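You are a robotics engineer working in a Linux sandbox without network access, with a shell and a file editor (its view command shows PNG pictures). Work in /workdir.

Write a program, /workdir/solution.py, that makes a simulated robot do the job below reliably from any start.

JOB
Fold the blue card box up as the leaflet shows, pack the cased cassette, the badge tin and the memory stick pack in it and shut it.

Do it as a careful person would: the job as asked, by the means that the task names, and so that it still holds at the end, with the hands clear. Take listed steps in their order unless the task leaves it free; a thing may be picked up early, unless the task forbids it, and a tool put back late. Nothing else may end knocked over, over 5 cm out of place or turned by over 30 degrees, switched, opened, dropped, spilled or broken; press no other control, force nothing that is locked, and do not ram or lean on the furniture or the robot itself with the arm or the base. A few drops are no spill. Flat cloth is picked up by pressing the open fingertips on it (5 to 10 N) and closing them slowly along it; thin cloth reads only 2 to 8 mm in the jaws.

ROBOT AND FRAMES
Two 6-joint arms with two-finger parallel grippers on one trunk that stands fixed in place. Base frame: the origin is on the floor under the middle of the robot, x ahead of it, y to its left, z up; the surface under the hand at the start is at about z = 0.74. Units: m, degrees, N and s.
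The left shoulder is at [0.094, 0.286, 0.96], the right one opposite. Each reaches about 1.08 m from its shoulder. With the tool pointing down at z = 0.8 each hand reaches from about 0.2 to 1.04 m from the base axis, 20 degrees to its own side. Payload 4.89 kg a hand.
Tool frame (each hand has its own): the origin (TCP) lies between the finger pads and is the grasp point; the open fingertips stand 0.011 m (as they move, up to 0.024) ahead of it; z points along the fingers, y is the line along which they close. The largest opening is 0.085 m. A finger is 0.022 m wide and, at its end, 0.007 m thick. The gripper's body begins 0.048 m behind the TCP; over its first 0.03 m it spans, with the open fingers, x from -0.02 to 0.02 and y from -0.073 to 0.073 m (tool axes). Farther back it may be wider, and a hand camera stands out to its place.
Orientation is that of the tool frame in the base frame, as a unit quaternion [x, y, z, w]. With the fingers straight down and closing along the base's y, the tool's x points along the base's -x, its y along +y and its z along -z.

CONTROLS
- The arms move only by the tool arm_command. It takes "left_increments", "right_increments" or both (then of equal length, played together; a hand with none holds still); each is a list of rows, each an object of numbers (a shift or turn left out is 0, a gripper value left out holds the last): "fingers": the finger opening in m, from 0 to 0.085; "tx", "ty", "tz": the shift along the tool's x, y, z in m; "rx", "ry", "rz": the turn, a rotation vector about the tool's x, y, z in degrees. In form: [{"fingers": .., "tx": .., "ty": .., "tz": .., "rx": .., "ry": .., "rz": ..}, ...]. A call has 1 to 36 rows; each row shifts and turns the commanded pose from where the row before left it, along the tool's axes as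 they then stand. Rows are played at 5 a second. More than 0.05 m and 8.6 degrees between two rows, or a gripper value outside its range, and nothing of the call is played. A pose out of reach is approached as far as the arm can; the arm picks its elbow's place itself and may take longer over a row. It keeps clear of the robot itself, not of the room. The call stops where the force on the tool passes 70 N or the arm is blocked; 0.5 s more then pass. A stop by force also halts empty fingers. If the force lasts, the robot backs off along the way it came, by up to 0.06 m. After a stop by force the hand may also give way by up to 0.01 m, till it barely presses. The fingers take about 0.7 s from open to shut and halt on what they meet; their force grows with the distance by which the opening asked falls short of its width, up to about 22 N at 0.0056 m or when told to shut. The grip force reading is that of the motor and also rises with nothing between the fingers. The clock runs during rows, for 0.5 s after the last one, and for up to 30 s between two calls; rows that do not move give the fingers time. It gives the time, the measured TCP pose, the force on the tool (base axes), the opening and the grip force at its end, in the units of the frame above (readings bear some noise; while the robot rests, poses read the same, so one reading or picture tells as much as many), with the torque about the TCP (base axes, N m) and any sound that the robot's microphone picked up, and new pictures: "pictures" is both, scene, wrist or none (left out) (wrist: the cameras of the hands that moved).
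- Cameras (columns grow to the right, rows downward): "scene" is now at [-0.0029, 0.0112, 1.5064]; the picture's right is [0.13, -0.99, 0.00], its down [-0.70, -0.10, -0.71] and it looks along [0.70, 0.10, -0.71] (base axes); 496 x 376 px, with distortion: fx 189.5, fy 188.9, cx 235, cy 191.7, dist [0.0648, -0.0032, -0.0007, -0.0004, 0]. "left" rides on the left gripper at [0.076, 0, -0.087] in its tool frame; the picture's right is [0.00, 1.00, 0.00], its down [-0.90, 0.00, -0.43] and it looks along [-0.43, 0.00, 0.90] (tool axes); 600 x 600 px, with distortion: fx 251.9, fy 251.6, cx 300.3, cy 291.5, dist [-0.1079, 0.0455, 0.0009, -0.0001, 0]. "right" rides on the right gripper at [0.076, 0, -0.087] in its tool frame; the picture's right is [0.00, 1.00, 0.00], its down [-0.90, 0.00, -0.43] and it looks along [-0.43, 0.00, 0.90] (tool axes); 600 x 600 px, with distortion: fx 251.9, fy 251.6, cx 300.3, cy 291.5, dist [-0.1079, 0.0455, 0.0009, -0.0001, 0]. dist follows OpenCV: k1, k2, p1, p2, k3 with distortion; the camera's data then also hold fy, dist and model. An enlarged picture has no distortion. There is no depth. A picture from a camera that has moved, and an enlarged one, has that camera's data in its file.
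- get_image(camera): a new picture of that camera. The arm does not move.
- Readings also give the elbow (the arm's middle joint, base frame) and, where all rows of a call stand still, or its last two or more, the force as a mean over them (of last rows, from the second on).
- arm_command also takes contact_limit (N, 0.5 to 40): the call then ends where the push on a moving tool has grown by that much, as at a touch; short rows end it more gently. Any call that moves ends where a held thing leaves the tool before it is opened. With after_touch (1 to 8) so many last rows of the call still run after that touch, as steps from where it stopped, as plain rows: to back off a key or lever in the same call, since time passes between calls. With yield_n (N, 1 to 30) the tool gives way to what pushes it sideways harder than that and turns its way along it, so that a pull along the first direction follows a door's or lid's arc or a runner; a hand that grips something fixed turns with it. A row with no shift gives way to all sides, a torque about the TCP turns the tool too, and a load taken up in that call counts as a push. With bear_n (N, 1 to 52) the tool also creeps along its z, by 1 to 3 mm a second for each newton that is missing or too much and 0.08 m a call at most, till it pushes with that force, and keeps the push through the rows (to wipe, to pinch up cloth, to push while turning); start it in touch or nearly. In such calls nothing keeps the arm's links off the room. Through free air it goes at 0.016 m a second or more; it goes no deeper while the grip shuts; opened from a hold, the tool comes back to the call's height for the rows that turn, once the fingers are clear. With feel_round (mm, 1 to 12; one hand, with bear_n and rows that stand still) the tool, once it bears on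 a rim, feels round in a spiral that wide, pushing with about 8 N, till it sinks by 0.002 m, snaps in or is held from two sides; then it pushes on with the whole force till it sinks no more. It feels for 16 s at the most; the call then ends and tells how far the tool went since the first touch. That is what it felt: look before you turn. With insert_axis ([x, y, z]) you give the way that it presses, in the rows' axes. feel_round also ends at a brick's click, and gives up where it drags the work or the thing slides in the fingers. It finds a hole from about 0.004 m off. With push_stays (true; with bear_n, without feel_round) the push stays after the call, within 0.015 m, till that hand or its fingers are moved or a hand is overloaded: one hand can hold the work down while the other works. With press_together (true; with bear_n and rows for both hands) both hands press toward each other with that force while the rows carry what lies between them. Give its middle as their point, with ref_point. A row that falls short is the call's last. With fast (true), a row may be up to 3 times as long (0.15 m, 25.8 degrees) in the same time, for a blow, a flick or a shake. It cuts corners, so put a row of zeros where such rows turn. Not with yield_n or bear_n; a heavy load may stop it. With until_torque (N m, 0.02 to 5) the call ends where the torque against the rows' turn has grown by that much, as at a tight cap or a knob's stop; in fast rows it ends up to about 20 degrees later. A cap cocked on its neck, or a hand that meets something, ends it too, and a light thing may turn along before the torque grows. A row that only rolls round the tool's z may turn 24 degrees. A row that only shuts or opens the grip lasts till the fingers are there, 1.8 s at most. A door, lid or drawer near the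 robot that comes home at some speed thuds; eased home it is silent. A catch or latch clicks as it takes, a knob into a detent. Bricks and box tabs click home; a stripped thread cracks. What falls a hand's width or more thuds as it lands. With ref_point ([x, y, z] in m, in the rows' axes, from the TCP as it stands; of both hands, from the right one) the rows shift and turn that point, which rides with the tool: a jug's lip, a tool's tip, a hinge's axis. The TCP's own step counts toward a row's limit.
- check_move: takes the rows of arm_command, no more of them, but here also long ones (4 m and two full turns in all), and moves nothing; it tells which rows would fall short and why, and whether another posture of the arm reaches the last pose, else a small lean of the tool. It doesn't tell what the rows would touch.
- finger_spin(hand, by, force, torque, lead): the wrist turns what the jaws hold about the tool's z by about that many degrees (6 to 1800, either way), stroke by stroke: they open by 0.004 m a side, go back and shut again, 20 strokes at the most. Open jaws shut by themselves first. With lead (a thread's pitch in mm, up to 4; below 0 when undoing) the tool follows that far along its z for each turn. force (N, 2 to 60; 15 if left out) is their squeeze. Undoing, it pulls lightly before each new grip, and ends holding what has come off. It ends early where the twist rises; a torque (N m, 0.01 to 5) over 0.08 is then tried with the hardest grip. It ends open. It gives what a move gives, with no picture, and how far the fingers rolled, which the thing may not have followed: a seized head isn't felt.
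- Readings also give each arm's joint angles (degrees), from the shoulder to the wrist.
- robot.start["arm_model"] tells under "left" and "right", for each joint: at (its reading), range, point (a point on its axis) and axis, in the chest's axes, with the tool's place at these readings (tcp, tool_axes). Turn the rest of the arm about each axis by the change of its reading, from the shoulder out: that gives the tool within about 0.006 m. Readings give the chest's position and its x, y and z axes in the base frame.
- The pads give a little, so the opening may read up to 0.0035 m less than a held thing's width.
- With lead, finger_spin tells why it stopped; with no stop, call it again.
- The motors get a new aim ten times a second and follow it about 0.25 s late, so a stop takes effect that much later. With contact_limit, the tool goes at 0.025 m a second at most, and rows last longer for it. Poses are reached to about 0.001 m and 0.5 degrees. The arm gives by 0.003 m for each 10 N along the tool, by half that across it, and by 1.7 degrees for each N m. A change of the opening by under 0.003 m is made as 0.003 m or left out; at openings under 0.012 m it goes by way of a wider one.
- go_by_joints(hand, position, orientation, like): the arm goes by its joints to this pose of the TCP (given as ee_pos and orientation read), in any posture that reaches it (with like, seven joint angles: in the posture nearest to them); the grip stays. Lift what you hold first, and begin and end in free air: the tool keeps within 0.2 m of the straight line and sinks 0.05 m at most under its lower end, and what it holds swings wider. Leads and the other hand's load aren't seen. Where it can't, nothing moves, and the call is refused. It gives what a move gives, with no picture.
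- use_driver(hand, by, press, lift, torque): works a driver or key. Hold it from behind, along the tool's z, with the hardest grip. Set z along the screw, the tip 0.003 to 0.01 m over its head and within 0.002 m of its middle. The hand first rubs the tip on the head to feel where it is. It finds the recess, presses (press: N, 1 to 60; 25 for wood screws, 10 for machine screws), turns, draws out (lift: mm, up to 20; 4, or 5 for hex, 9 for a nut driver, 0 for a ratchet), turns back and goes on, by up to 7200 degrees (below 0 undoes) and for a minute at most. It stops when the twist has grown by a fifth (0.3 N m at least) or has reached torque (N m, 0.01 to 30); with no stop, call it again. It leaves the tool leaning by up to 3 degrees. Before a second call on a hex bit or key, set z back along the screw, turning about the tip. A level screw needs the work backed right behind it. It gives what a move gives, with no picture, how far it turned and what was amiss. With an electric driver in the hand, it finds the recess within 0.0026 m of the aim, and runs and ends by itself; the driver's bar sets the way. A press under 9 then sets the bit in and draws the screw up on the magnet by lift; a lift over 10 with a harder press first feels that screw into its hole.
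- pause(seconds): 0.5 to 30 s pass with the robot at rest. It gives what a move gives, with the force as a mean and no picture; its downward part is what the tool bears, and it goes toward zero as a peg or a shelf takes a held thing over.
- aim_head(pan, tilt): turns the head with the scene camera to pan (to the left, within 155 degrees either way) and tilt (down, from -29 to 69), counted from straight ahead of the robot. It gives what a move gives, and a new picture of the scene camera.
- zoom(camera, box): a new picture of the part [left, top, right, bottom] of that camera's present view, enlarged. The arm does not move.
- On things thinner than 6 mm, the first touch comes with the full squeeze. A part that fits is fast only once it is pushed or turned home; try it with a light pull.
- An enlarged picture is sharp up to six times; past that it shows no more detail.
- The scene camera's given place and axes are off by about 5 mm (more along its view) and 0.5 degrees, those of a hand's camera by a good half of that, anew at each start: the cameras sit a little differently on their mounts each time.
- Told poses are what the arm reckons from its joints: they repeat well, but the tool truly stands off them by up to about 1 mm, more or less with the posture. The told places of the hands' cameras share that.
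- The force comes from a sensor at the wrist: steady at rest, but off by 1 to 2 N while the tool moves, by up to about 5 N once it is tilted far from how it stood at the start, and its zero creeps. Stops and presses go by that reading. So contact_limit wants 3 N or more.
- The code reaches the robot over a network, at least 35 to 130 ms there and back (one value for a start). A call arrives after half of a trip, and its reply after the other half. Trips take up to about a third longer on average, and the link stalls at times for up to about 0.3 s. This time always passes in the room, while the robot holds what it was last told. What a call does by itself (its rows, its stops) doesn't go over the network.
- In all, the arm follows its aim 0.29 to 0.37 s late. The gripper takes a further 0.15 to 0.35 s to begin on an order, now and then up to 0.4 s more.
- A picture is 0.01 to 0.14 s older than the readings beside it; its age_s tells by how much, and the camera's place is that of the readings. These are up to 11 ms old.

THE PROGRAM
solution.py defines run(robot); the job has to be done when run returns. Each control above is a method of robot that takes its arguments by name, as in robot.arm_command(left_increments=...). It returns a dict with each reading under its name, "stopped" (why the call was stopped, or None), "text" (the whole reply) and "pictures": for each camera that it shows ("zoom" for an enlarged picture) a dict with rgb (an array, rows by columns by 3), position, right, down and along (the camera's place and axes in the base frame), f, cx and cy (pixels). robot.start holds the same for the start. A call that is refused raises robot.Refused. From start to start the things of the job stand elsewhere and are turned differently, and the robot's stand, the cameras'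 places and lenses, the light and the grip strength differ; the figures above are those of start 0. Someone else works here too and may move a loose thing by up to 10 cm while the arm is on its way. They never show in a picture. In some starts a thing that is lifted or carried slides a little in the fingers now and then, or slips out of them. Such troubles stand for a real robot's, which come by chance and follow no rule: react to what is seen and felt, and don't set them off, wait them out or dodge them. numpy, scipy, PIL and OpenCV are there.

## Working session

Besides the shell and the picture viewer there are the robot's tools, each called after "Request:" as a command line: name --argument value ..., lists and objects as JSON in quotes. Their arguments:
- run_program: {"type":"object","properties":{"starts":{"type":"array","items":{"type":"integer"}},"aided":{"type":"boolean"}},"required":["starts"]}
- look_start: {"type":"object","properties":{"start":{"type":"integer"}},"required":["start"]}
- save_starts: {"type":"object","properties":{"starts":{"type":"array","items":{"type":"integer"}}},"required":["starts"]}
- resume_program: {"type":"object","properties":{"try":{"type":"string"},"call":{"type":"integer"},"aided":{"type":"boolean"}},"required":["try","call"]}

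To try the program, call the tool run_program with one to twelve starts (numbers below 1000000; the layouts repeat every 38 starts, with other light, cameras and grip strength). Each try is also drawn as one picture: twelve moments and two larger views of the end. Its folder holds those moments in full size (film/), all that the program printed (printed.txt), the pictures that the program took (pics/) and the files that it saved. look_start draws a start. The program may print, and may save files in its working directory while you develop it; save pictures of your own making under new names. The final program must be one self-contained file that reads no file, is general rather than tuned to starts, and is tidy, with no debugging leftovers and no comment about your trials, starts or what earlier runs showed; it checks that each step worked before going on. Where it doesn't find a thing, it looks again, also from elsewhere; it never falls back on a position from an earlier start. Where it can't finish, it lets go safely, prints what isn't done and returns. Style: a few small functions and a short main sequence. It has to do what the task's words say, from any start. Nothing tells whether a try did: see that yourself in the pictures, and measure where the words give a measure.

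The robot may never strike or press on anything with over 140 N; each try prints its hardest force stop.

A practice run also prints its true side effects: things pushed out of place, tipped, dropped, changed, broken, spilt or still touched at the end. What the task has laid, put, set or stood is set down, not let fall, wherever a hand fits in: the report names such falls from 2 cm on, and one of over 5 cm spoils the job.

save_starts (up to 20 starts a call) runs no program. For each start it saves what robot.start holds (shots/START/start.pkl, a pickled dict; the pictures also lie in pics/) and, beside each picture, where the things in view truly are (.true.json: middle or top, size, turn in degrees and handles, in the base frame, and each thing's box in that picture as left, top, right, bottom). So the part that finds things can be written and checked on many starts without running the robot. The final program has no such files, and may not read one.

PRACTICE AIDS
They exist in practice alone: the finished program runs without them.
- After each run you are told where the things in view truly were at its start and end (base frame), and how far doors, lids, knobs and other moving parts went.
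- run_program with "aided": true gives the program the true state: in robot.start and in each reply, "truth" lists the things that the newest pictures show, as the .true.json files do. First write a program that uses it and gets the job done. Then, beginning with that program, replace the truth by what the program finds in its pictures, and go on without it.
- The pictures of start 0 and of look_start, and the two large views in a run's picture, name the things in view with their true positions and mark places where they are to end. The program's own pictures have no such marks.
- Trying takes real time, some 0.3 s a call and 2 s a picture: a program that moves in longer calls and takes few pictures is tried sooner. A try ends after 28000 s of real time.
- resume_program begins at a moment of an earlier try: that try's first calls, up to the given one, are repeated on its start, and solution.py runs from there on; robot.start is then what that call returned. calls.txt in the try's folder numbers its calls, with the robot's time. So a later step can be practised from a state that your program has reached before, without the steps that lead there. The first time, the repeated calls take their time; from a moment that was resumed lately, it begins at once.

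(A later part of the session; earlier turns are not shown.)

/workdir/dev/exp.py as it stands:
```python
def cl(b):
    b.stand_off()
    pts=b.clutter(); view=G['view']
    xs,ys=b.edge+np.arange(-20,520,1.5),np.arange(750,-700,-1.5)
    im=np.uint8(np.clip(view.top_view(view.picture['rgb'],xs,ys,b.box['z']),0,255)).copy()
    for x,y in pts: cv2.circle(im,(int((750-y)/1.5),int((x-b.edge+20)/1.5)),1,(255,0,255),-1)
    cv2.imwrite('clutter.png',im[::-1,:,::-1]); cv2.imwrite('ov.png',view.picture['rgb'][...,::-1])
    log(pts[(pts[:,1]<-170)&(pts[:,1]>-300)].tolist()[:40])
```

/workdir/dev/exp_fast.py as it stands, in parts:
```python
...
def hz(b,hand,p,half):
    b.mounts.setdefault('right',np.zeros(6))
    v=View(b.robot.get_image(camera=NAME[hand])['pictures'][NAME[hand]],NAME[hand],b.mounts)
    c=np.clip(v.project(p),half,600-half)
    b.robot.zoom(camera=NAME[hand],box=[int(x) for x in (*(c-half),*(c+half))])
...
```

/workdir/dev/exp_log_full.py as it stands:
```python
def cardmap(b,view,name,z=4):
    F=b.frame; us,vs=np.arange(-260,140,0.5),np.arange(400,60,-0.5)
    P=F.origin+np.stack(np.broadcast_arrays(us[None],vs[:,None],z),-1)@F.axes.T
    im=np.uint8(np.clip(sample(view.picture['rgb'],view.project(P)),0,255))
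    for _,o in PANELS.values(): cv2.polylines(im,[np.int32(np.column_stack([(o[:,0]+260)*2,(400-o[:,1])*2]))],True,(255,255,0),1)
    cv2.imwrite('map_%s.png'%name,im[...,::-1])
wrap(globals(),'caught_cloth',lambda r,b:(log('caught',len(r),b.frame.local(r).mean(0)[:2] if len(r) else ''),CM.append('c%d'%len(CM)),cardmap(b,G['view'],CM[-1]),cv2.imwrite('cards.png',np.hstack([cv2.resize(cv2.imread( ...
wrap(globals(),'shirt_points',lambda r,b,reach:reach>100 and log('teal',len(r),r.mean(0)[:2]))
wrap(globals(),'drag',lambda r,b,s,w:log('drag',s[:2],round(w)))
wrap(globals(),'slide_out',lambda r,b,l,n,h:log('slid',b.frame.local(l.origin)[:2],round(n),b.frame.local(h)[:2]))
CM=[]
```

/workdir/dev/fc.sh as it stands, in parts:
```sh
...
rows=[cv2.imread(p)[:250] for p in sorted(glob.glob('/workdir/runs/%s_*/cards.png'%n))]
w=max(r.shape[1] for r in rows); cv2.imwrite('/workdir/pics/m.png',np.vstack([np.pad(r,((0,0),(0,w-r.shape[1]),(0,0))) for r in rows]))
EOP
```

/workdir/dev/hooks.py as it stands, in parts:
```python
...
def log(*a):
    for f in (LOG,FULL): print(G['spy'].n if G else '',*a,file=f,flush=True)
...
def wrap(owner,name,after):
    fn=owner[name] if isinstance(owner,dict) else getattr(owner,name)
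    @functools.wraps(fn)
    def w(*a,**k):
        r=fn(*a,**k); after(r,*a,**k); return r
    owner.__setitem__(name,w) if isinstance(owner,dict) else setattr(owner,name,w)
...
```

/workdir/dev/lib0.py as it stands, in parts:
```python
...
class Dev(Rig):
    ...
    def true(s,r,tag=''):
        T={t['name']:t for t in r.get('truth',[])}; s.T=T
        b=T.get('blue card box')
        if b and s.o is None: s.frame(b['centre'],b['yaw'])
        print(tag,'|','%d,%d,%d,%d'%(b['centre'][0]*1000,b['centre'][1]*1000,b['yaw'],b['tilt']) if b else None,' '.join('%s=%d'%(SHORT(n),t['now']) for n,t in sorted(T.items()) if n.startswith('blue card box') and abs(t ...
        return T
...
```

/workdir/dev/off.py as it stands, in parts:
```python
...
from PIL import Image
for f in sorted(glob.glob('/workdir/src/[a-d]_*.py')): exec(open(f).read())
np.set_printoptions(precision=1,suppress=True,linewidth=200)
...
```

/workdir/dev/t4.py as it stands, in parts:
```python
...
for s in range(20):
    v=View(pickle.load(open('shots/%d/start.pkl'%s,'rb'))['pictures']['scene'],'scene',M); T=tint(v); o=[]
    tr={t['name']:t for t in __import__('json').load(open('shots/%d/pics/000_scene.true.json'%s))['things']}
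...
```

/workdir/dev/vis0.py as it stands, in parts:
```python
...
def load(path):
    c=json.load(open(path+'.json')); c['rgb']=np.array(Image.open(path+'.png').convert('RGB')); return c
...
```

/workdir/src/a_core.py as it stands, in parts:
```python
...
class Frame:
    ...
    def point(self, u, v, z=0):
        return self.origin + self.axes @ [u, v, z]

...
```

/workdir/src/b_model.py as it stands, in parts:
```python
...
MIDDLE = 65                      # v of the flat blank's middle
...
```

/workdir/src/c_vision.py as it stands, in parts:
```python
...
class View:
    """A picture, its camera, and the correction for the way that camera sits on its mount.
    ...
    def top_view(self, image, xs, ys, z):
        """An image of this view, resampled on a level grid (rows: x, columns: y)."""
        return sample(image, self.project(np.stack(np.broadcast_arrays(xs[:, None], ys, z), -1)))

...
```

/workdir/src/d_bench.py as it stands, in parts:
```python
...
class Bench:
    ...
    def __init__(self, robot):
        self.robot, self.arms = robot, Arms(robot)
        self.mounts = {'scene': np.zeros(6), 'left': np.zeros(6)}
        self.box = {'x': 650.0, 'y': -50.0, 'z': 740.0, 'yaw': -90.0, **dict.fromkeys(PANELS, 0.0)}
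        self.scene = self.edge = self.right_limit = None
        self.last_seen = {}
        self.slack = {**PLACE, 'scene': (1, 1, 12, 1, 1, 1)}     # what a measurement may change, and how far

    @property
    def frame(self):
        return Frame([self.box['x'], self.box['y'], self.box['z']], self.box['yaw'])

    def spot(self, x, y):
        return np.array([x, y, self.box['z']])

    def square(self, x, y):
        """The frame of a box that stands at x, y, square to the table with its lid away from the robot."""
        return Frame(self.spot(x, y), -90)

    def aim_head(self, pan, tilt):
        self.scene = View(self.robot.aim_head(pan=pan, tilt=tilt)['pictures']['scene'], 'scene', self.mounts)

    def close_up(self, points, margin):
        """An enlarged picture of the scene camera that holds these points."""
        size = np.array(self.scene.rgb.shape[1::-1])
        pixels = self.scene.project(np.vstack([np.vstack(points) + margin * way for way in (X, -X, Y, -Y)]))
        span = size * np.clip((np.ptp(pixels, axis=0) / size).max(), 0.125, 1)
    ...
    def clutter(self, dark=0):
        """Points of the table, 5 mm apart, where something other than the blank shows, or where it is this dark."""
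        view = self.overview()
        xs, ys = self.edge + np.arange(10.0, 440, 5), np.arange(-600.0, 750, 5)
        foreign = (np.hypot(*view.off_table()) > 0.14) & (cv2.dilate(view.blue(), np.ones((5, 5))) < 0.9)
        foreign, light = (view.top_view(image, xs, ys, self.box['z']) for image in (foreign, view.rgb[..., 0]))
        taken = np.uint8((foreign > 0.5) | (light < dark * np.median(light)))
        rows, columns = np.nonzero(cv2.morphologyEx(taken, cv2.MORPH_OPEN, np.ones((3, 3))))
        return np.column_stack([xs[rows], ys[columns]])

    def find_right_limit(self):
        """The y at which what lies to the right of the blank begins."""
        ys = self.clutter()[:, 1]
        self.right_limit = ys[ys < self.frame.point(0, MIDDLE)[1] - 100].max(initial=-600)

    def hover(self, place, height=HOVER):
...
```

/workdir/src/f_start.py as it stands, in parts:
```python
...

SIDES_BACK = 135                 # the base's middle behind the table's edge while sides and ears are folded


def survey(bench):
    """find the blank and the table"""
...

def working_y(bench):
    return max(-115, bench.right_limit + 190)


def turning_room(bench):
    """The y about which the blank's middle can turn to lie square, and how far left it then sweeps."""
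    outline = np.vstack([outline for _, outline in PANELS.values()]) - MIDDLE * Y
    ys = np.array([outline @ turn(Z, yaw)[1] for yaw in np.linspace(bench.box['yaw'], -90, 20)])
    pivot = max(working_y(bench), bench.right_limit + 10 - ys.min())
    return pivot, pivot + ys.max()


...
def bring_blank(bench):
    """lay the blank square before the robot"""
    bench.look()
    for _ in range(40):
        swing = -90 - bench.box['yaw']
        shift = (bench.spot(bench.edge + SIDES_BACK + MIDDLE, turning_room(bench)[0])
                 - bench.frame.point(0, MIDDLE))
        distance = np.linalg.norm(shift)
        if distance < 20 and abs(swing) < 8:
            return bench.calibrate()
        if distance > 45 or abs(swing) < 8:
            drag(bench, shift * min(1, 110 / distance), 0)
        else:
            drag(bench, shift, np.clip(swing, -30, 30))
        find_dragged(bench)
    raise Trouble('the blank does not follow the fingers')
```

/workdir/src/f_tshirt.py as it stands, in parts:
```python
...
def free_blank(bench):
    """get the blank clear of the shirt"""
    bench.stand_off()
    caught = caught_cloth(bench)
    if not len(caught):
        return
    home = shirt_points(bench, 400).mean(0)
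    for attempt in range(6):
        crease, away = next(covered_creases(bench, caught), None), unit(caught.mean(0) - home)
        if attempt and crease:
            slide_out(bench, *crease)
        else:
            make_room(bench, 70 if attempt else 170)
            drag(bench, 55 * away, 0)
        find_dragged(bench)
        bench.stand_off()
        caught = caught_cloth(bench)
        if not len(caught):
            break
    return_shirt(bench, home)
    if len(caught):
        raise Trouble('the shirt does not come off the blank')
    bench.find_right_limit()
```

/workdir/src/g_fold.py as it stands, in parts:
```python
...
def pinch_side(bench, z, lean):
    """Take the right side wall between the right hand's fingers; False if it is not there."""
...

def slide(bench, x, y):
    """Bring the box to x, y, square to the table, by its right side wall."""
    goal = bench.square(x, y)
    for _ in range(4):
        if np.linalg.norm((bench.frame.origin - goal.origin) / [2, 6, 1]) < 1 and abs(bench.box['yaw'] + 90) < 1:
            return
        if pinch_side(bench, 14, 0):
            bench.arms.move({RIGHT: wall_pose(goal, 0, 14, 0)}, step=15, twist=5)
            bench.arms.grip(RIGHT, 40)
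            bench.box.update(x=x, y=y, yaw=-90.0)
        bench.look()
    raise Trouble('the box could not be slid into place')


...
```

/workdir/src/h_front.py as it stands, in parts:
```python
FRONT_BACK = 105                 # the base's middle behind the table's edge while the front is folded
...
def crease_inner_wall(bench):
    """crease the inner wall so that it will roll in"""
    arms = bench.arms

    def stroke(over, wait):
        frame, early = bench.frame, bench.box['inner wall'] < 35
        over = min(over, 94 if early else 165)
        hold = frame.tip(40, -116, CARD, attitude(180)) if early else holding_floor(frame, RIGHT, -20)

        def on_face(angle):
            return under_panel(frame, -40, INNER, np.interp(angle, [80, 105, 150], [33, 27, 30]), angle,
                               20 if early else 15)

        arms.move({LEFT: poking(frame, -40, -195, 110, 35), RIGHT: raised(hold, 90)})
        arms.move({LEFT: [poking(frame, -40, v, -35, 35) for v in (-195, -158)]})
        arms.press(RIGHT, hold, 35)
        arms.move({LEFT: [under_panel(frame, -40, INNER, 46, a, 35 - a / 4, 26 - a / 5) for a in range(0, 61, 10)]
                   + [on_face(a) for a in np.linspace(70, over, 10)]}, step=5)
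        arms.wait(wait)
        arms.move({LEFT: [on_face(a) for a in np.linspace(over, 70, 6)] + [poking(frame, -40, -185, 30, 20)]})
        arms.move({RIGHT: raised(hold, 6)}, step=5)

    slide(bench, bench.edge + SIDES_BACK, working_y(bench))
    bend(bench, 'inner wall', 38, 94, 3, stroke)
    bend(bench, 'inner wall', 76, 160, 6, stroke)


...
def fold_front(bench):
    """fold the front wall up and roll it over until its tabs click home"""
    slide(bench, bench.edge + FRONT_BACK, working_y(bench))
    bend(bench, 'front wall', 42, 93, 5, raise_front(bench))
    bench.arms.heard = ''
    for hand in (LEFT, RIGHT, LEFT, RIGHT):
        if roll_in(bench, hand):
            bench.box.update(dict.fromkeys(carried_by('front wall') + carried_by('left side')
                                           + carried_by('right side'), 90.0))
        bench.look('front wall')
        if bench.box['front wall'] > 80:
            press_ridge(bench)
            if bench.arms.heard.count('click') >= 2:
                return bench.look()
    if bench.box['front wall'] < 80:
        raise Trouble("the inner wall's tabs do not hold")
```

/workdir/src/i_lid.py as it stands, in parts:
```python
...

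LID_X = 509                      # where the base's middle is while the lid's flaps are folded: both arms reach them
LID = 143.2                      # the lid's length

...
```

View /workdir/runs/095_start86/clutter.png

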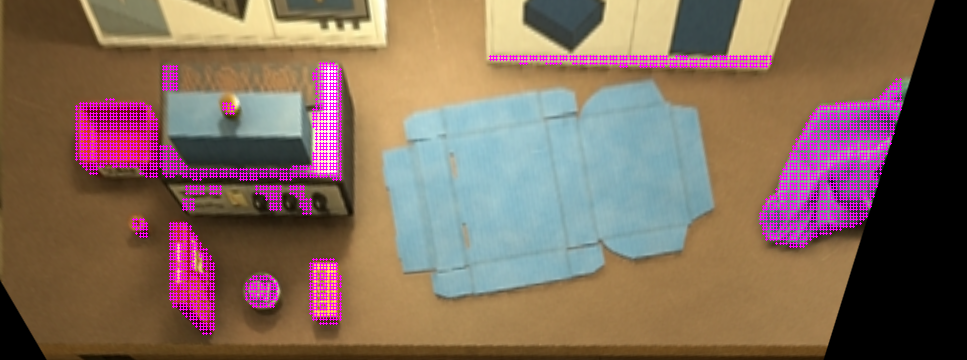

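```bash
cd /workdir; ls shots | sort -n | tr '\n' ' '; python3 - <<'EOF'
import json,glob
names=set()
for s in range(20):
    f=glob.glob('shots/%d/pics/*scene.true.json'%s)
    if not f: continue
    T=json.load(open(f[0]))
    T=T if isinstance(T,list) else T.get('things',T)
    if s==0: print([t['name'] for t in T])
    print(s,[(t['name'],t.get('centre'),t.get('size')) for t in T if 'leaf' in t['name'] or 'shirt' in t['name'] or t['name']=='tape echo'])
EOF
```

```text
0 1 2 3 4 5 6 7 8 9 10 11 12 13 14 15 16 17 18 19 38 39 40 41 42 43 44 45 46 47 48 49 50 51 52 53 54 55 56 57 85 89 123 127 ['blue card box', 'cased cassette', 'blue card box inside', 'badge tin', 'memory stick pack', 'cover nut', 'head cover', 'tape echo repeat knob', 'tape echo mix knob', 'tape echo time knob', 'tape echo', 'blue card box right side', 'cracked pinch roller', 'blue card box right front ear', 'blue card box right back ear', 'teal t-shirt']
0 [('tape echo', [0.789, 0.49, 0.8], [0.25, 0.165, 0.121]), ('teal t-shirt', [0.775, -0.408, 0.766], None)]
1 [('tape echo', [0.689, 0.39, 0.8], [0.25, 0.165, 0.121])]
2 []
3 [('tape echo', [0.789, 0.34, 0.8], [0.25, 0.165, 0.121])]
4 []
5 [('teal t-shirt', [0.675, -0.558, 0.766], None)]
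6 [('tape echo', [0.689, 0.44, 0.8], [0.25, 0.165, 0.121])]
7 [('tape echo', [0.789, 0.39, 0.8], [0.25, 0.165, 0.121])]
8 [('teal t-shirt', [0.775, -0.408, 0.766], None)]
9 [('tape echo', [0.689, 0.39, 0.8], [0.25, 0.165, 0.121])]
10 [('tape echo', [0.689, 0.34, 0.8], [0.25, 0.165, 0.121])]
11 [('teal t-shirt', [0.675, -0.558, 0.766], None), ('tape echo', [0.689, 0.34, 0.8], [0.25, 0.165, 0.121])]
12 [('teal t-shirt', [0.725, -0.558, 0.766], None)]
13 [('tape echo', [0.739, 0.34, 0.8], [0.25, 0.165, 0.121])]
14 []
15 [('tape echo', [0.739, 0.44, 0.8], [0.25, 0.165, 0.121]), ('teal t-shirt', [0.725, -0.458, 0.766], None)]
16 [('tape echo', [0.689, 0.39, 0.8], [0.25, 0.165, 0.121])]
17 []
18 []
19 [('tape echo', [0.739, 0.44, 0.8], [0.25, 0.165, 0.121])]
```

```bash
cd /workdir; cat > dev/tops.py <<'EOF'
import pickle,sys,glob,json
exec(''.join(open(f).read() for f in sorted(glob.glob('/workdir/src/[a-d]_*.py'))))
tiles=[]
for s in range(20):
    S=pickle.load(open('shots/%d/start.pkl'%s,'rb'))
    v=View(S['pictures']['scene'],'scene',{'scene':np.zeros(6)})
    xs,ys=np.arange(1100,400,-3.5),np.arange(700,-700,-3.5)
    im=np.uint8(np.clip(v.top_view(v.picture['rgb'],xs,ys,740),0,255)).copy()
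    for x in (800,900,1000): cv2.line(im,(0,int((1100-x)/3.5)),(400,int((1100-x)/3.5)),(255,0,255),1)
    cv2.line(im,(200,0),(200,200),(255,0,255),1)
    cv2.putText(im,str(s),(3,190),0,0.6,(255,255,255),2)
    tiles.append(im)
cv2.imwrite('pics/m.png',np.vstack([np.hstack(tiles[i:i+4]) for i in range(0,20,4)])[...,::-1])
EOF
python3 dev/tops.py
```

```text
(no output)
```

View /workdir/pics/m.png

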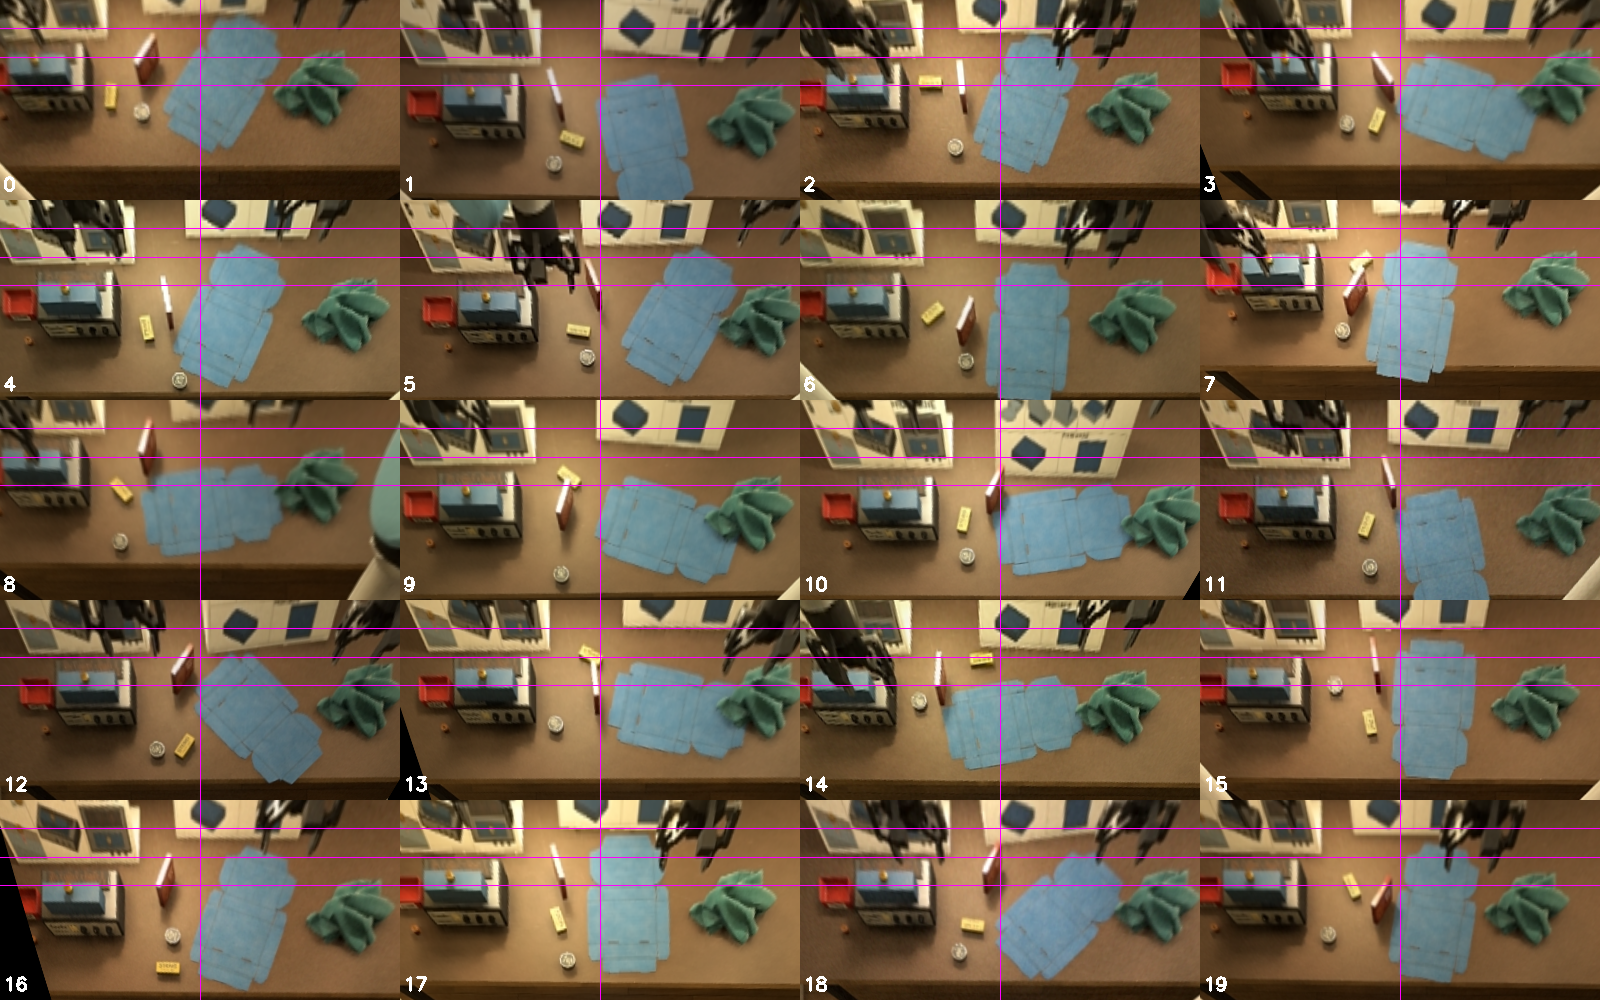

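```bash
cd /workdir; python3 - <<'EOF'
def sub(p,*pairs):
    s=open(p).read()
    for a,b in pairs:
        assert a in s,(p,a)
        s=s.replace(a,b)
    open(p,'w').write(s)
sub('src/d_bench.py',
("self.scene = self.edge = self.right_limit = None","self.scene = self.edge = self.right_limit = self.back_limit = None"),
("np.arange(10.0, 440, 5)","np.arange(10.0, 500, 5)"),
('''    def find_right_limit(self):
        """The y at which what lies to the right of the blank begins."""
        ys = self.clutter()[:, 1]
        self.right_limit = ys[ys < self.frame.point(0, MIDDLE)[1] - 100].max(initial=-600)
''','''    def find_limits(self):
        """The y at which the free table ends to the right of the blank, and the x at which it ends at the back."""
        xs, ys = self.clutter().T
        near = xs < self.edge + 380
        self.right_limit = ys[near & (ys < self.frame.point(0, MIDDLE)[1] - 100)].max(initial=-600)
        self.back_limit = xs[(xs > self.edge + 405) & (np.abs(ys - self.work_y + 40) < 90)].min(initial=1100)
'''),
('''    def spot(self, x, y):
''','''    @property
    def work_x(self):
        """Where the base's middle is while sides and ears are folded."""
        return min(self.edge + 135, self.back_limit - 320)

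    @property
    def work_y(self):
        return max(-115, self.right_limit + 190)

    def spot(self, x, y):
'''))
sub('src/f_start.py',
('''SIDES_BACK = 135                 # the base's middle behind the table's edge while sides and ears are folded


''',''),
('''def working_y(bench):
    return max(-115, bench.right_limit + 190)


''',''),
("find_right_limit","find_limits"),("working_y(bench)","bench.work_y"),
('''        shift = (bench.spot(bench.edge + SIDES_BACK + MIDDLE, turning_room(bench)[0])
                 - bench.frame.point(0, MIDDLE))
''','''        shift = bench.spot(bench.work_x + MIDDLE, turning_room(bench)[0]) - bench.frame.point(0, MIDDLE)
'''),("range(40)","range(24)"))
sub('src/f_tshirt.py',("find_right_limit","find_limits"))
sub('src/g_fold.py',("bench.edge + SIDES_BACK, working_y(bench)","bench.work_x"),
('''def slide(bench, x, y):
    """Bring the box to x, y, square to the table, by its right side wall."""
    goal = bench.square(x, y)''','''def slide(bench, x):
    """Bring the base's middle to x, with the box square to the table, by its right side wall."""
    goal = bench.square(x, bench.work_y)'''),("update(x=x, y=y, yaw","update(x=x, y=bench.work_y, yaw"))
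sub('src/h_front.py',("bench.edge + SIDES_BACK, working_y(bench)","max(bench.work_x, bench.edge + FRONT_BACK)"),("bench.edge + FRONT_BACK, working_y(bench)","bench.edge + FRONT_BACK"))
sub('src/i_lid.py',("working_y(bench)","bench.work_y"),
('''LID_X = 509                      # where the base's middle is while the lid's flaps are folded: both arms reach them
''',''),
('''    arms = bench.arms

    def stroke(over, wait):
        if not pinch_side(bench, 20, 35):''','''    arms = bench.arms
    x = min(509, bench.back_limit - 385)         # where both hands have reach and room for the lid's flaps

    def stroke(over, wait):
        if not pinch_side(bench, 20, 35):'''),("LID_X","x"))
EOF
grep -n "working_y\|SIDES_BACK\|LID_X\|find_right" src/*.py dev/hooks.py dev/exp_log_full.py
cat >> dev/hooks.py <<'EOF'
wrap(Bench,'find_limits',lambda r,b:log('limits',b.right_limit,b.back_limit,b.back_limit-b.edge))
EOF
cp dev/exp_log_full.py dev/exp.py; EXP=1 bash dev/all.sh
```

```text
(no output)
```

Request:
run_program --starts '[86,124,90,91,77]' --aided true

```text
start 86: the program ran to its end; ended at 552 s after 275 calls; force stops 0; side effects: none; picture: runs/096_start86/film.png
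truly, at the start (base frame, m): blue card box middle [0.644, -0.154, 0.742], turned -171.0 degrees; cased cassette middle [0.753, 0.019, 0.775], turned -26.0 degrees; blue card box inside top [0.644, -0.156, 0.743], turned -171.0 degrees; badge tin middle [0.546, 0.116, 0.749], turned -11.0 degrees; memory stick pack middle [0.674, 0.127, 0.748], turned -12.0 degrees; cover nut middle [0.654, 0.34, 0.855], turned -90.0 degrees; head cover middle [0.654, 0.34, 0.827], turned -90.0 degrees; tape echo mix knob middle [0.6, 0.256, 0.778], turned to 135.0 degrees (shut 0.0, open 270.0); tape echo repeat knob middle [0.6, 0.298, 0.778], turned to 135.0 degrees (shut 0.0, open 270.0); tape echo time knob middle [0.6, 0.34, 0.778], turned to 135.0 degrees (shut 0.0, open 270.0); tape echo middle [0.689, 0.34, 0.8], turned -90.0 degrees; blue card box right back ear middle [0.541, -0.27, 0.742], turned to 0.0 degrees (shut 90.0, open 0.0); blue card box right lid wing middle [0.566, -0.365, 0.743], turned to -0.0 degrees (shut 90.0, open 0.0); blue card box right side middle [0.526, -0.172, 0.742], turned to -0.0 degrees (shut 90.0, open 0.0); blue card box back wall middle [0.659, -0.252, 0.742], turned to 0.3 degrees (shut 90.0, open 0.0); blue card box lid middle [0.673, -0.345, 0.743], turned to 0.8 degrees (shut 90.0, open 0.0)
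truly, at the end (base frame, m): blue card box middle [0.706, -0.102, 0.742], turned -173.0 degrees; cased cassette middle [0.49, 0.427, 0.775], turned 0.0 degrees; blue card box inside top [0.706, -0.104, 0.743], turned -173.0 degrees; badge tin middle [0.491, 0.335, 0.749], turned -11.0 degrees; memory stick pack middle [0.491, 0.245, 0.748], turned 1.0 degrees; cracked pinch roller middle [0.59, 0.53, 0.747], turned -90.0 degrees; cover nut middle [0.654, 0.34, 0.855], turned -90.0 degrees; tape echo time knob middle [0.6, 0.34, 0.778], turned to 135.0 degrees (shut 0.0, open 270.0); head cover middle [0.654, 0.34, 0.827], turned -90.0 degrees
truly, parts that move: tape echo mix knob turns from 0 (shut) to 270 (open) degrees: 135 at the start, 135 to 135 on the way, 135 at the end; tape echo repeat knob turns from 0 (shut) to 270 (open) degrees: 135 at the start, 135 to 135 on the way, 135 at the end; tape echo time knob turns from 0 (shut) to 270 (open) degrees: 135 at the start, 135 to 135 on the way, 135 at the end; blue card box right back ear turns from 90 (shut) to 0 (open) degrees: 0 at the start, -0.1 to 0.5 on the way, 0.3 at the end; blue card box right lid wing turns from 90 (shut) to 0 (open) degrees: -0 at the start, -0 to 1.4 on the way, 1.2 at the end; blue card box right side turns from 90 (shut) to 0 (open) degrees: -0 at the start, -0 to 1.2 on the way, 0.9 at the end; blue card box back wall turns from 90 (shut) to 0 (open) degrees: 0.3 at the start, -0.4 to 0.4 on the way, 0.2 at the end; blue card box lid turns from 90 (shut) to 0 (open) degrees: 0.8 at the start, 0 to 1.1 on the way, 0.5 at the end
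FAILED in free_blank Trouble('the shirt does not come off the blank')

start 124: the program ran to its end; ended at 512 s after 264 calls; force stops 0; side effects: none; picture: runs/096_start124/film.png
truly, at the start (base frame, m): blue card box middle [0.644, -0.154, 0.742], turned -171.0 degrees; cased cassette middle [0.753, 0.02, 0.775], turned -26.0 degrees; blue card box inside top [0.644, -0.156, 0.743], turned -171.0 degrees; badge tin middle [0.546, 0.116, 0.749], turned -11.0 degrees; memory stick pack middle [0.674, 0.127, 0.748], turned -12.0 degrees; blue card box right lid wing middle [0.566, -0.365, 0.743], turned to -0.0 degrees (shut 90.0, open 0.0); blue card box right back ear middle [0.541, -0.27, 0.742], turned to 0.0 degrees (shut 90.0, open 0.0); cover nut middle [0.654, 0.34, 0.855], turned -90.0 degrees; blue card box lid middle [0.673, -0.345, 0.743], turned to 0.8 degrees (shut 90.0, open 0.0); tape echo mix knob middle [0.6, 0.256, 0.778], turned to 135.0 degrees (shut 0.0, open 270.0); blue card box back wall middle [0.659, -0.252, 0.742], turned to 0.3 degrees (shut 90.0, open 0.0); head cover middle [0.654, 0.34, 0.827], turned -90.0 degrees; tape echo repeat knob middle [0.6, 0.298, 0.778], turned to 135.0 degrees (shut 0.0, open 270.0); blue card box lid flap middle [0.687, -0.434, 0.745], turned to -0.0 degrees (shut 90.0, open 0.0); blue card box right side middle [0.526, -0.172, 0.742], turned to -0.0 degrees (shut 90.0, open 0.0); tape echo time knob middle [0.6, 0.34, 0.778], turned to 135.0 degrees (shut 0.0, open 270.0)
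truly, at the end (base frame, m): blue card box middle [0.7, -0.08, 0.742], turned -173.0 degrees; cased cassette middle [0.49, 0.427, 0.775], turned 0.0 degrees; blue card box inside top [0.701, -0.081, 0.743], turned -173.0 degrees; badge tin middle [0.49, 0.335, 0.749], turned -11.0 degrees; memory stick pack middle [0.49, 0.244, 0.748], turned 0.0 degrees; cracked pinch roller middle [0.59, 0.53, 0.747], turned -90.0 degrees; cover nut middle [0.654, 0.34, 0.855], turned -90.0 degrees; tape echo time knob middle [0.6, 0.34, 0.778], turned to 135.0 degrees (shut 0.0, open 270.0); head cover middle [0.654, 0.34, 0.827], turned -90.0 degrees
truly, parts that move: blue card box right lid wing turns from 90 (shut) to 0 (open) degrees: -0 at the start, -0 to 2 on the way, 1.3 at the end; blue card box right back ear turns from 90 (shut) to 0 (open) degrees: 0 at the start, 0 to 0.4 on the way, 0.4 at the end; blue card box lid turns from 90 (shut) to 0 (open) degrees: 0.8 at the start, 0 to 0.8 on the way, 0.4 at the end; tape echo mix knob turns from 0 (shut) to 270 (open) degrees: 135 at the start, 135 to 135 on the way, 135 at the end; blue card box back wall turns from 90 (shut) to 0 (open) degrees: 0.3 at the start, -0.4 to 0.5 on the way, 0.3 at the end; tape echo repeat knob turns from 0 (shut) to 270 (open) degrees: 135 at the start, 135 to 135 on the way, 135 at the end; blue card box lid flap turns from 90 (shut) to 0 (open) degrees: -0 at the start, -0.4 to 7.1 on the way, 1.2 at the end; blue card box right side turns from 90 (shut) to 0 (open) degrees: -0 at the start, -0 to 1.4 on the way, 1 at the end
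FAILED in free_blank Trouble('the shirt does not come off the blank')

start 90: the program ran to its end; ended at 1190 s after 561 calls; force stops 0; side effects: none; picture: runs/096_start90/film.png
truly, at the start (base frame, m): blue card box middle [0.667, 0.021, 0.742], turned -168.0 degrees; cased cassette middle [0.788, 0.204, 0.775], turned -3.0 degrees; blue card box inside top [0.667, 0.019, 0.743], turned -168.0 degrees; badge tin middle [0.734, 0.283, 0.749], turned 134.0 degrees; memory stick pack middle [0.885, 0.069, 0.748], turned 95.0 degrees; cover nut middle [0.704, 0.49, 0.855], turned -90.0 degrees; head cover middle [0.704, 0.49, 0.827], turned -90.0 degrees; tape echo mix knob middle [0.65, 0.406, 0.778], turned to 135.0 degrees (shut 0.0, open 270.0); tape echo repeat knob middle [0.65, 0.448, 0.778], turned to 135.0 degrees (shut 0.0, open 270.0); tape echo time knob middle [0.65, 0.49, 0.778], turned to 135.0 degrees (shut 0.0, open 270.0); blue card box right back ear middle [0.57, -0.099, 0.741], turned to 0.0 degrees (shut 90.0, open 0.0); tape echo middle [0.739, 0.49, 0.8], turned -90.0 degrees; blue card box right lid wing middle [0.599, -0.193, 0.743], turned to -0.0 degrees (shut 90.0, open 0.0); blue card box right side middle [0.55, -0.003, 0.742], turned to 0.0 degrees (shut 90.0, open 0.0); blue card box back wall middle [0.687, -0.076, 0.742], turned to 0.1 degrees (shut 90.0, open 0.0); blue card box lid middle [0.706, -0.168, 0.742], turned to 0.6 degrees (shut 90.0, open 0.0)
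truly, at the end (base frame, m): blue card box middle [0.574, -0.067, 0.741], turned -93.0 degrees; cased cassette middle [0.576, -0.11, 0.751], turned -2.0 degrees; blue card box inside top [0.576, -0.067, 0.743], turned -93.0 degrees; badge tin middle [0.611, -0.026, 0.752], turned 131.0 degrees; memory stick pack middle [0.548, -0.025, 0.751], turned 87.0 degrees; blue card box right side middle [0.569, -0.163, 0.764], turned to 89.8 degrees (shut 90.0, open 0.0); blue card box right lid wing middle [0.571, -0.16, 0.767], turned to 87.6 degrees (shut 90.0, open 0.0); blue card box left side middle [0.579, 0.03, 0.764], turned to 89.6 degrees (shut 90.0, open 0.0); blue card box left lid wing middle [0.581, 0.026, 0.767], turned to 87.6 degrees (shut 90.0, open 0.0); blue card box right back ear middle [0.643, -0.142, 0.764], turned to 90.0 degrees (shut 90.0, open 0.0); blue card box left back ear middle [0.651, 0.0, 0.764], turned to 90.2 degrees (shut 90.0, open 0.0); teal t-shirt middle [0.724, -0.407, 0.766], its own corners (two of the hem, then the upper outer ends) [[0.67, -0.431, 0.746], [0.695, -0.384, 0.742], [0.734, -0.442, 0.741], [0.719, -0.259, 0.75]], the middle of its top edge [0.765, -0.369, 0.742], 20% lying open; blue card box lid middle [0.578, -0.067, 0.784], turned to 91.6 degrees (shut 90.0, open 0.0); blue card box wall top middle [0.501, -0.063, 0.787], turned to 88.4 degrees (shut 90.0, open 0.0); blue card box back wall middle [0.65, -0.071, 0.764], turned to 90.5 degrees (shut 90.0, open 0.0); blue card box front wall middle [0.497, -0.063, 0.764], turned to 89.3 degrees (shut 90.0, open 0.0)
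truly, parts that move: tape echo mix knob turns from 0 (shut) to 270 (open) degrees: 135 at the start, 135 to 135 on the way, 135 at the end; tape echo repeat knob turns from 0 (shut) to 270 (open) degrees: 135 at the start, 135 to 135 on the way, 135 at the end; tape echo time knob turns from 0 (shut) to 270 (open) degrees: 135 at the start, 135 to 135 on the way, 135 at the end; blue card box right back ear turns from 90 (shut) to 0 (open) degrees: 0 at the start, -19.6 to 152.5 on the way, 90 at the end; blue card box right lid wing turns from 90 (shut) to 0 (open) degrees: -0 at the start, -0 to 108.6 on the way, 87.6 at the end; blue card box right side turns from 90 (shut) to 0 (open) degrees: 0 at the start, 0 to 143 on the way, 89.8 at the end; blue card box back wall turns from 90 (shut) to 0 (open) degrees: 0.1 at the start, -0.8 to 90.6 on the way, 90.5 at the end; blue card box lid turns from 90 (shut) to 0 (open) degrees: 0.6 at the start, -0.5 to 91.6 on the way, 91.6 at the end

start 91: the program ran to its end; ended at 1274 s after 640 calls; force stops 0; side effects: none; picture: runs/096_start91/film.png
truly, at the start (base frame, m): blue card box middle [0.773, -0.111, 0.741], turned 86.0 degrees; cased cassette middle [0.818, 0.088, 0.775], turned 9.0 degrees; blue card box inside top [0.771, -0.111, 0.743], turned 86.0 degrees; badge tin middle [0.777, 0.228, 0.749], turned 110.0 degrees; memory stick pack middle [0.653, 0.109, 0.748], turned -167.0 degrees; blue card box left back ear middle [0.667, -0.223, 0.741], turned to 0.0 degrees (shut 90.0, open 0.0); blue card box left side middle [0.766, -0.23, 0.741], turned to 0.0 degrees (shut 90.0, open 0.0); blue card box left lid wing middle [0.571, -0.207, 0.741], turned to 0.0 degrees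 (shut 90.0, open 0.0); blue card box back wall middle [0.674, -0.105, 0.741], turned to -0.0 degrees (shut 90.0, open 0.0); teal t-shirt middle [0.725, -0.458, 0.766], its own corners (two of the hem, then the upper outer ends) [[0.67, -0.481, 0.746], [0.695, -0.434, 0.742], [0.734, -0.492, 0.741], [0.723, -0.312, 0.747]], the middle of its top edge [0.764, -0.42, 0.742], 20% lying open; blue card box lid middle [0.58, -0.099, 0.741], turned to 0.0 degrees (shut 90.0, open 0.0); blue card box left front ear middle [0.867, -0.236, 0.741], turned to -0.0 degrees (shut 90.0, open 0.0); blue card box front wall middle [0.872, -0.117, 0.741], turned to -0.0 degrees (shut 90.0, open 0.0); tape echo mix knob middle [0.65, 0.356, 0.778], turned to 135.0 degrees (shut 0.0, open 270.0); blue card box lid flap middle [0.491, -0.093, 0.741], turned to 0.0 degrees (shut 90.0, open 0.0); blue card box wall top middle [0.898, -0.118, 0.741], turned to -0.0 degrees (shut 90.0, open 0.0)
truly, at the end (base frame, m): blue card box middle [0.574, -0.11, 0.741], turned -93.0 degrees; cased cassette middle [0.577, -0.151, 0.751], turned -3.0 degrees; blue card box inside top [0.575, -0.11, 0.743], turned -93.0 degrees; badge tin middle [0.611, -0.071, 0.752], turned 108.0 degrees; memory stick pack middle [0.549, -0.069, 0.751], turned 88.0 degrees; blue card box right lid wing middle [0.571, -0.202, 0.767], turned to 87.6 degrees (shut 90.0, open 0.0); blue card box right side middle [0.569, -0.206, 0.764], turned to 89.7 degrees (shut 90.0, open 0.0); blue card box left side middle [0.578, -0.013, 0.764], turned to 89.9 degrees (shut 90.0, open 0.0); blue card box left lid wing middle [0.58, -0.017, 0.767], turned to 87.6 degrees (shut 90.0, open 0.0); blue card box right back ear middle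 [0.643, -0.184, 0.764], turned to 90.0 degrees (shut 90.0, open 0.0); blue card box left back ear middle [0.65, -0.042, 0.764], turned to 90.0 degrees (shut 90.0, open 0.0); teal t-shirt middle [0.725, -0.458, 0.766], its own corners (two of the hem, then the upper outer ends) [[0.67, -0.481, 0.746], [0.695, -0.434, 0.742], [0.734, -0.492, 0.741], [0.723, -0.312, 0.747]], the middle of its top edge [0.764, -0.42, 0.742], 20% lying open; blue card box lid middle [0.578, -0.11, 0.785], turned to 91.0 degrees (shut 90.0, open 0.0); blue card box wall top middle [0.5, -0.106, 0.787], turned to 88.7 degrees (shut 90.0, open 0.0); blue card box back wall middle [0.65, -0.113, 0.764], turned to 90.5 degrees (shut 90.0, open 0.0); tape echo mix knob middle [0.65, 0.356, 0.778], turned to 135.0 degrees (shut 0.0, open 270.0)
truly, parts that move: blue card box left back ear turns from 90 (shut) to 0 (open) degrees: 0 at the start, -13.4 to 154 on the way, 90 at the end; blue card box left side turns from 90 (shut) to 0 (open) degrees: 0 at the start, 0 to 140.9 on the way, 89.9 at the end; blue card box left lid wing turns from 90 (shut) to 0 (open) degrees: 0 at the start, 0 to 106.6 on the way, 87.6 at the end; blue card box back wall turns from 90 (shut) to 0 (open) degrees: -0 at the start, -0.9 to 90.5 on the way, 90.5 at the end; blue card box lid turns from 90 (shut) to 0 (open) degrees: 0 at the start, -0.5 to 91 on the way, 91 at the end; blue card box left front ear turns from 90 (shut) to 0 (open) degrees: -0 at the start, -13.4 to 154.9 on the way, 89.6 at the end; blue card box front wall turns from 90 (shut) to 0 (open) degrees: -0 at the start, -0.3 to 90.7 on the way, 89.3 at the end; tape echo mix knob turns from 0 (shut) to 270 (open) degrees: 135 at the start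, 135 to 135 on the way, 135 at the end

start 77: the program ran to its end; ended at 232 s after 128 calls; force stops 1, the hardest at 70 N; side effects: set box lid is still touched; set box left dust is still touched; set box right side is still touched; picture: runs/096_start77/film.png
truly, at the start (base frame, m): blue card box middle [0.652, -0.135, 0.741], turned 103.0 degrees; cased cassette middle [0.726, 0.155, 0.775], turned 18.0 degrees; blue card box inside top [0.65, -0.136, 0.743], turned 103.0 degrees; badge tin middle [0.518, 0.165, 0.749], turned 70.0 degrees; memory stick pack middle [0.603, 0.105, 0.748], turned 70.0 degrees; cover nut middle [0.654, 0.39, 0.855], turned -90.0 degrees; head cover middle [0.654, 0.39, 0.827], turned -90.0 degrees; tape echo mix knob middle [0.6, 0.306, 0.778], turned to 135.0 degrees (shut 0.0, open 270.0); tape echo repeat knob middle [0.6, 0.348, 0.778], turned to 135.0 degrees (shut 0.0, open 270.0); tape echo time knob middle [0.6, 0.39, 0.778], turned to 135.0 degrees (shut 0.0, open 270.0); blue card box left lid wing middle [0.486, -0.286, 0.741], turned to 0.0 degrees (shut 90.0, open 0.0); blue card box lid middle [0.464, -0.179, 0.741], turned to -0.0 degrees (shut 90.0, open 0.0); tape echo middle [0.689, 0.39, 0.8], turned -90.0 degrees; blue card box back wall middle [0.555, -0.158, 0.741], turned to -0.0 degrees (shut 90.0, open 0.0); blue card box left back ear middle [0.583, -0.274, 0.741], turned to 0.0 degrees (shut 90.0, open 0.0); blue card box lid flap middle [0.377, -0.2, 0.741], turned to -0.0 degrees (shut 90.0, open 0.0)
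truly, at the end (base frame, m): blue card box middle [0.665, -0.051, 0.741], turned 150.0 degrees; cased cassette middle [0.489, 0.391, 0.775], turned 0.0 degrees; blue card box inside top [0.664, -0.053, 0.743], turned 150.0 degrees; badge tin middle [0.49, 0.3, 0.749], turned 70.0 degrees; memory stick pack middle [0.489, 0.211, 0.748], turned 0.0 degrees; blue card box left lid wing middle [0.66, -0.276, 0.741], turned to -0.0 degrees (shut 90.0, open 0.0); blue card box right side middle [0.562, 0.009, 0.741], turned to -0.0 degrees (shut 90.0, open 0.0); blue card box right front ear middle [0.613, 0.096, 0.742], turned to 0.7 degrees (shut 90.0, open 0.0); blue card box lid middle [0.567, -0.218, 0.741], turned to -0.0 degrees (shut 90.0, open 0.0); blue card box lid flap middle [0.522, -0.296, 0.742], turned to 0.7 degrees (shut 90.0, open 0.0); blue card box front wall middle [0.715, 0.034, 0.742], turned to 0.1 degrees (shut 90.0, open 0.0); blue card box left back ear middle [0.717, -0.197, 0.742], turned to 0.5 degrees (shut 90.0, open 0.0); blue card box right back ear middle [0.512, -0.076, 0.742], turned to 0.9 degrees (shut 90.0, open 0.0); blue card box wall top middle [0.728, 0.057, 0.742], turned to 0.0 degrees (shut 90.0, open 0.0); blue card box inner wall middle [0.741, 0.078, 0.742], turned to 0.0 degrees (shut 90.0, open 0.0); blue card box back wall middle [0.614, -0.137, 0.742], turned to 0.0 degrees (shut 90.0, open 0.0)
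truly, parts that move: tape echo mix knob turns from 0 (shut) to 270 (open) degrees: 135 at the start, 135 to 135 on the way, 135 at the end; tape echo repeat knob turns from 0 (shut) to 270 (open) degrees: 135 at the start, 135 to 135 on the way, 135 at the end; tape echo time knob turns from 0 (shut) to 270 (open) degrees: 135 at the start, 135 to 135 on the way, 135 at the end; blue card box left lid wing turns from 90 (shut) to 0 (open) degrees: 0 at the start, -0.1 to 0.1 on the way, -0 at the end; blue card box lid turns from 90 (shut) to 0 (open) degrees: -0 at the start, -0 to -0 on the way, -0 at the end; blue card box back wall turns from 90 (shut) to 0 (open) degrees: -0 at the start, -0 to -0 on the way, 0 at the end; blue card box left back ear turns from 90 (shut) to 0 (open) degrees: 0 at the start, 0 to 0.5 on the way, 0.5 at the end; blue card box lid flap turns from 90 (shut) to 0 (open) degrees: -0 at the start, -0 to 0.7 on the way, 0.7 at the end
FAILED in bring_blank Trouble('an arm was stopped: stopped in row 5 (right hand): the force on the tool passed its limit at 70 N (the readings are from after the stop); the commanded pose is now the measured one')
```

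```bash
cd /workdir; grep -H limits runs/096_*/log.txt; for s in 86 124; do sed -n '/== free_blank/,$p' runs/096_start$s/log.txt | grep -v "above\|pick\|^ \|^$\|STOP" | cut -c1-120; done; sed -n '/== bring_blank/,$p' runs/096_start77/log.txt | grep -v "^ \|^$" | cut -c1-220; tail -30 runs/096_start77/full.txt | grep "drag\|step_aside\|lift" | cut -c1-150; tail -3 runs/096_start77/calls.txt | cut -c1-600
```

```text
runs/096_start124/log.txt:23 limits -435.0 850.0 430.0
runs/096_start77/log.txt:23 limits -365.0 1100.0 679.0
runs/096_start86/log.txt:23 limits -435.0 841.0 420.0
runs/096_start90/log.txt:23 limits -280.0 940.0 470.0
runs/096_start90/log.txt:105 limits -260.0 945.0 475.0
runs/096_start91/log.txt:23 limits -315.0 1100.0 631.0
23 == free_blank t=44
25 caught 292 [ 27.8 294.5]
26 teal 4299 [ 690.9 -570.2]
28 look 0.75 644.4,-154.4,-171.2 T(644,-154,-171,0)
81 look 0.75 644.5,-154.6,-171.2 T(644,-154,-171,0)
97 drag [-12.8  53.5] 0
102 look 0.76 637.6,-106.1,-171.3 T(636,-106,-171,0)
104 caught 261 [ 24.2 294.7]
106 look 0.77 637.6,-106.1,-171.3 T(636,-106,-171,0)
121 drag [-10.4  54. ] 0
126 look 0.76 632.2,-61.4,-170.5 T(631,-61,-170,0)
128 caught 275 [ 26.5 294.7]
155 slid [  2.7 265.5] 85 [-82.7 237.5]
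160 look 0.74 663.3,-58.9,-172.0 T(662,-59,-172,0)
162 caught 323 [ 33.3 293.8]
191 slid [  4.7 265.5] 83 [-52.7 237.5]
196 look 0.74 699.6,-49.4,-177.5 T(698,-49,-178,0)
198 caught 324 [ 42.3 291.5]
225 slid [ 14.  265.5] 74 [-42.7 237.5]
230 look 0.75 705.0,-52.2,-175.0 T(703,-52,-175,0)
232 caught 215 [ 42.9 293.3]
257 slid [ 24.6 265.5] 63 [-22.7 237.5]
262 look 0.75 711.2,-48.4,-171.8 T(709,-48,-172,0)
264 caught 237 [ 49.4 293.1]
265 teal 5854 [ 690.6 -518. ]
275 teal 5763 [ 689.2 -566.1]
275 FAILED Traceback (most recent call last):
<run_path>.Trouble: the shirt does not come off the blank
23 == free_blank t=46
25 caught 290 [ 27.7 294.4]
26 teal 4405 [ 689.  -571.9]
28 look 0.75 643.5,-155.1,-171.4 T(644,-154,-171,0)
81 look 0.75 643.6,-155.2,-171.4 T(644,-154,-171,0)
96 drag [-12.7  53.5] 0
102 look 0.76 637.4,-113.3,-171.1 T(637,-113,-171,0)
104 caught 271 [ 24.9 294.4]
106 look 0.75 637.4,-113.5,-171.1 T(637,-113,-171,0)
121 drag [-10.1  54.1] 0
126 look 0.76 632.1,-70.3,-170.4 T(631,-70,-170,0)
128 caught 281 [ 27.1 294.2]
155 slid [  3.5 265.5] 84 [-72.7 237.5]
160 look 0.73 656.2,-65.7,-170.8 T(656,-65,-171,0)
162 caught 347 [ 32.3 293.6]
189 slid [  0.7 265.5] 87 [-52.7 237.5]
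194 look 0.76 687.4,-59.4,-175.3 T(686,-59,-175,0)
196 caught 211 [ 37.2 293.7]
221 slid [ 22.4 265.5] 65 [-32.7 237.5]
226 look 0.75 703.7,-49.6,-173.2 T(702,-49,-173,0)
228 caught 198 [ 40.6 294.4]
230 look 0.75 703.6,-49.7,-173.2 T(702,-49,-173,0)
245 drag [ 2.3 55. ] 0
251 look 0.75 706.0,-2.7,-173.9 T(704,-2,-174,0)
253 caught 202 [ 40.8 294.1]
254 teal 6404 [ 688.8 -501.6]
264 teal 6039 [ 686.1 -561.8]
264 FAILED Traceback (most recent call last):
<run_path>.Trouble: the shirt does not come off the blank
92 == bring_blank t=176
94 look 0.94 652.3,-135.3,-256.6 T(652,-135,103,0)
97 drag [31.9 45.6] 0
102 look 0.93 679.6,-93.9,-255.5 T(679,-94,104,0)
105   STOP stopped in row 5 (right hand): the held thing left the tool; the commanded pose is now the
106 drag [4.4 5.4] 30
108   STOP stopped in row 3 (right hand): the held thing left the tool; the commanded pose is now the
113 look 0.87 679.6,-71.8,-236.9 T(679,-72,123,0)
116   STOP stopped in row 5 (right hand): the held thing left the tool; the commanded pose is now the
117 drag [-4.1  2.7] 30
118   STOP stopped in row 3 (left hand): the held thing left the tool; the commanded pose is now the 
120   STOP stopped in row 3 (right hand): the held thing left the tool; the commanded pose is now the
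125 look 0.81 671.6,-57.7,-220.0 T(672,-58,140,0)
128   STOP stopped in row 5 (right hand): the force on the tool passed its limit at 70 N (the reading
128 FAILED ^^^^^^^^^^^^^^^^^^^^^^^^^^^^^^^^^^^
<run_path>.Trouble: an arm was stopped: stopped in row 5 (right hand): the force on the tool passed its limit at 70 N (the readings are from after the stop); the commanded pose is now the measured one
110 step_aside:626 L[226,-222,170]F[-0,1,-1]w0 R[-284,279,171]F[0,-1,0]w0 
112 step_aside:626 L[262,-167,169]F[0,-0,-0]w0 R[-313,199,170]F[-0,-0,0]w0 
114 drag:904 L[71,-52,14]F[0,-0,0]w40 R[-67,234,14]F[1,0,-0]w40 
115 drag:905 L[72,-53,5]F[1,2,11]w41 R[-68,234,6]F[3,1,17]w41 
117 drag:907 L[128,6,5]F[-1,-6,13]w42 R[-144,174,5]F[1,7,18]w41 
117 drag [-4.1  2.7] 30
119 lift:157 L[79,-48,119]F[-0,1,-1]w39 R[-78,231,6]F[1,2,19]w41 
121 lift:157 L[80,-47,120]F[-0,0,-0]w39 R[-77,231,119]F[0,-0,-1]w39 
122 step_aside:626 L[147,-290,169]F[-0,1,-1]w0 R[-197,388,170]F[0,-1,-0]w0 
124 step_aside:626 L[211,-241,172]F[0,-0,-1]w0 R[-268,310,170]F[0,-0,-0]w0 
126 drag:904 L[72,-54,12]F[-1,0,0]w40 R[-68,235,14]F[0,-0,-0]w40 
127 drag:905 L[71,-54,5]F[1,1,16]w41 R[-68,235,6]F[2,-0,17]w41 
  File "solution.py", line 907, in drag
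126 229.4 s arm_command
127 230.8 s arm_command
128 232.4 s arm_command
```

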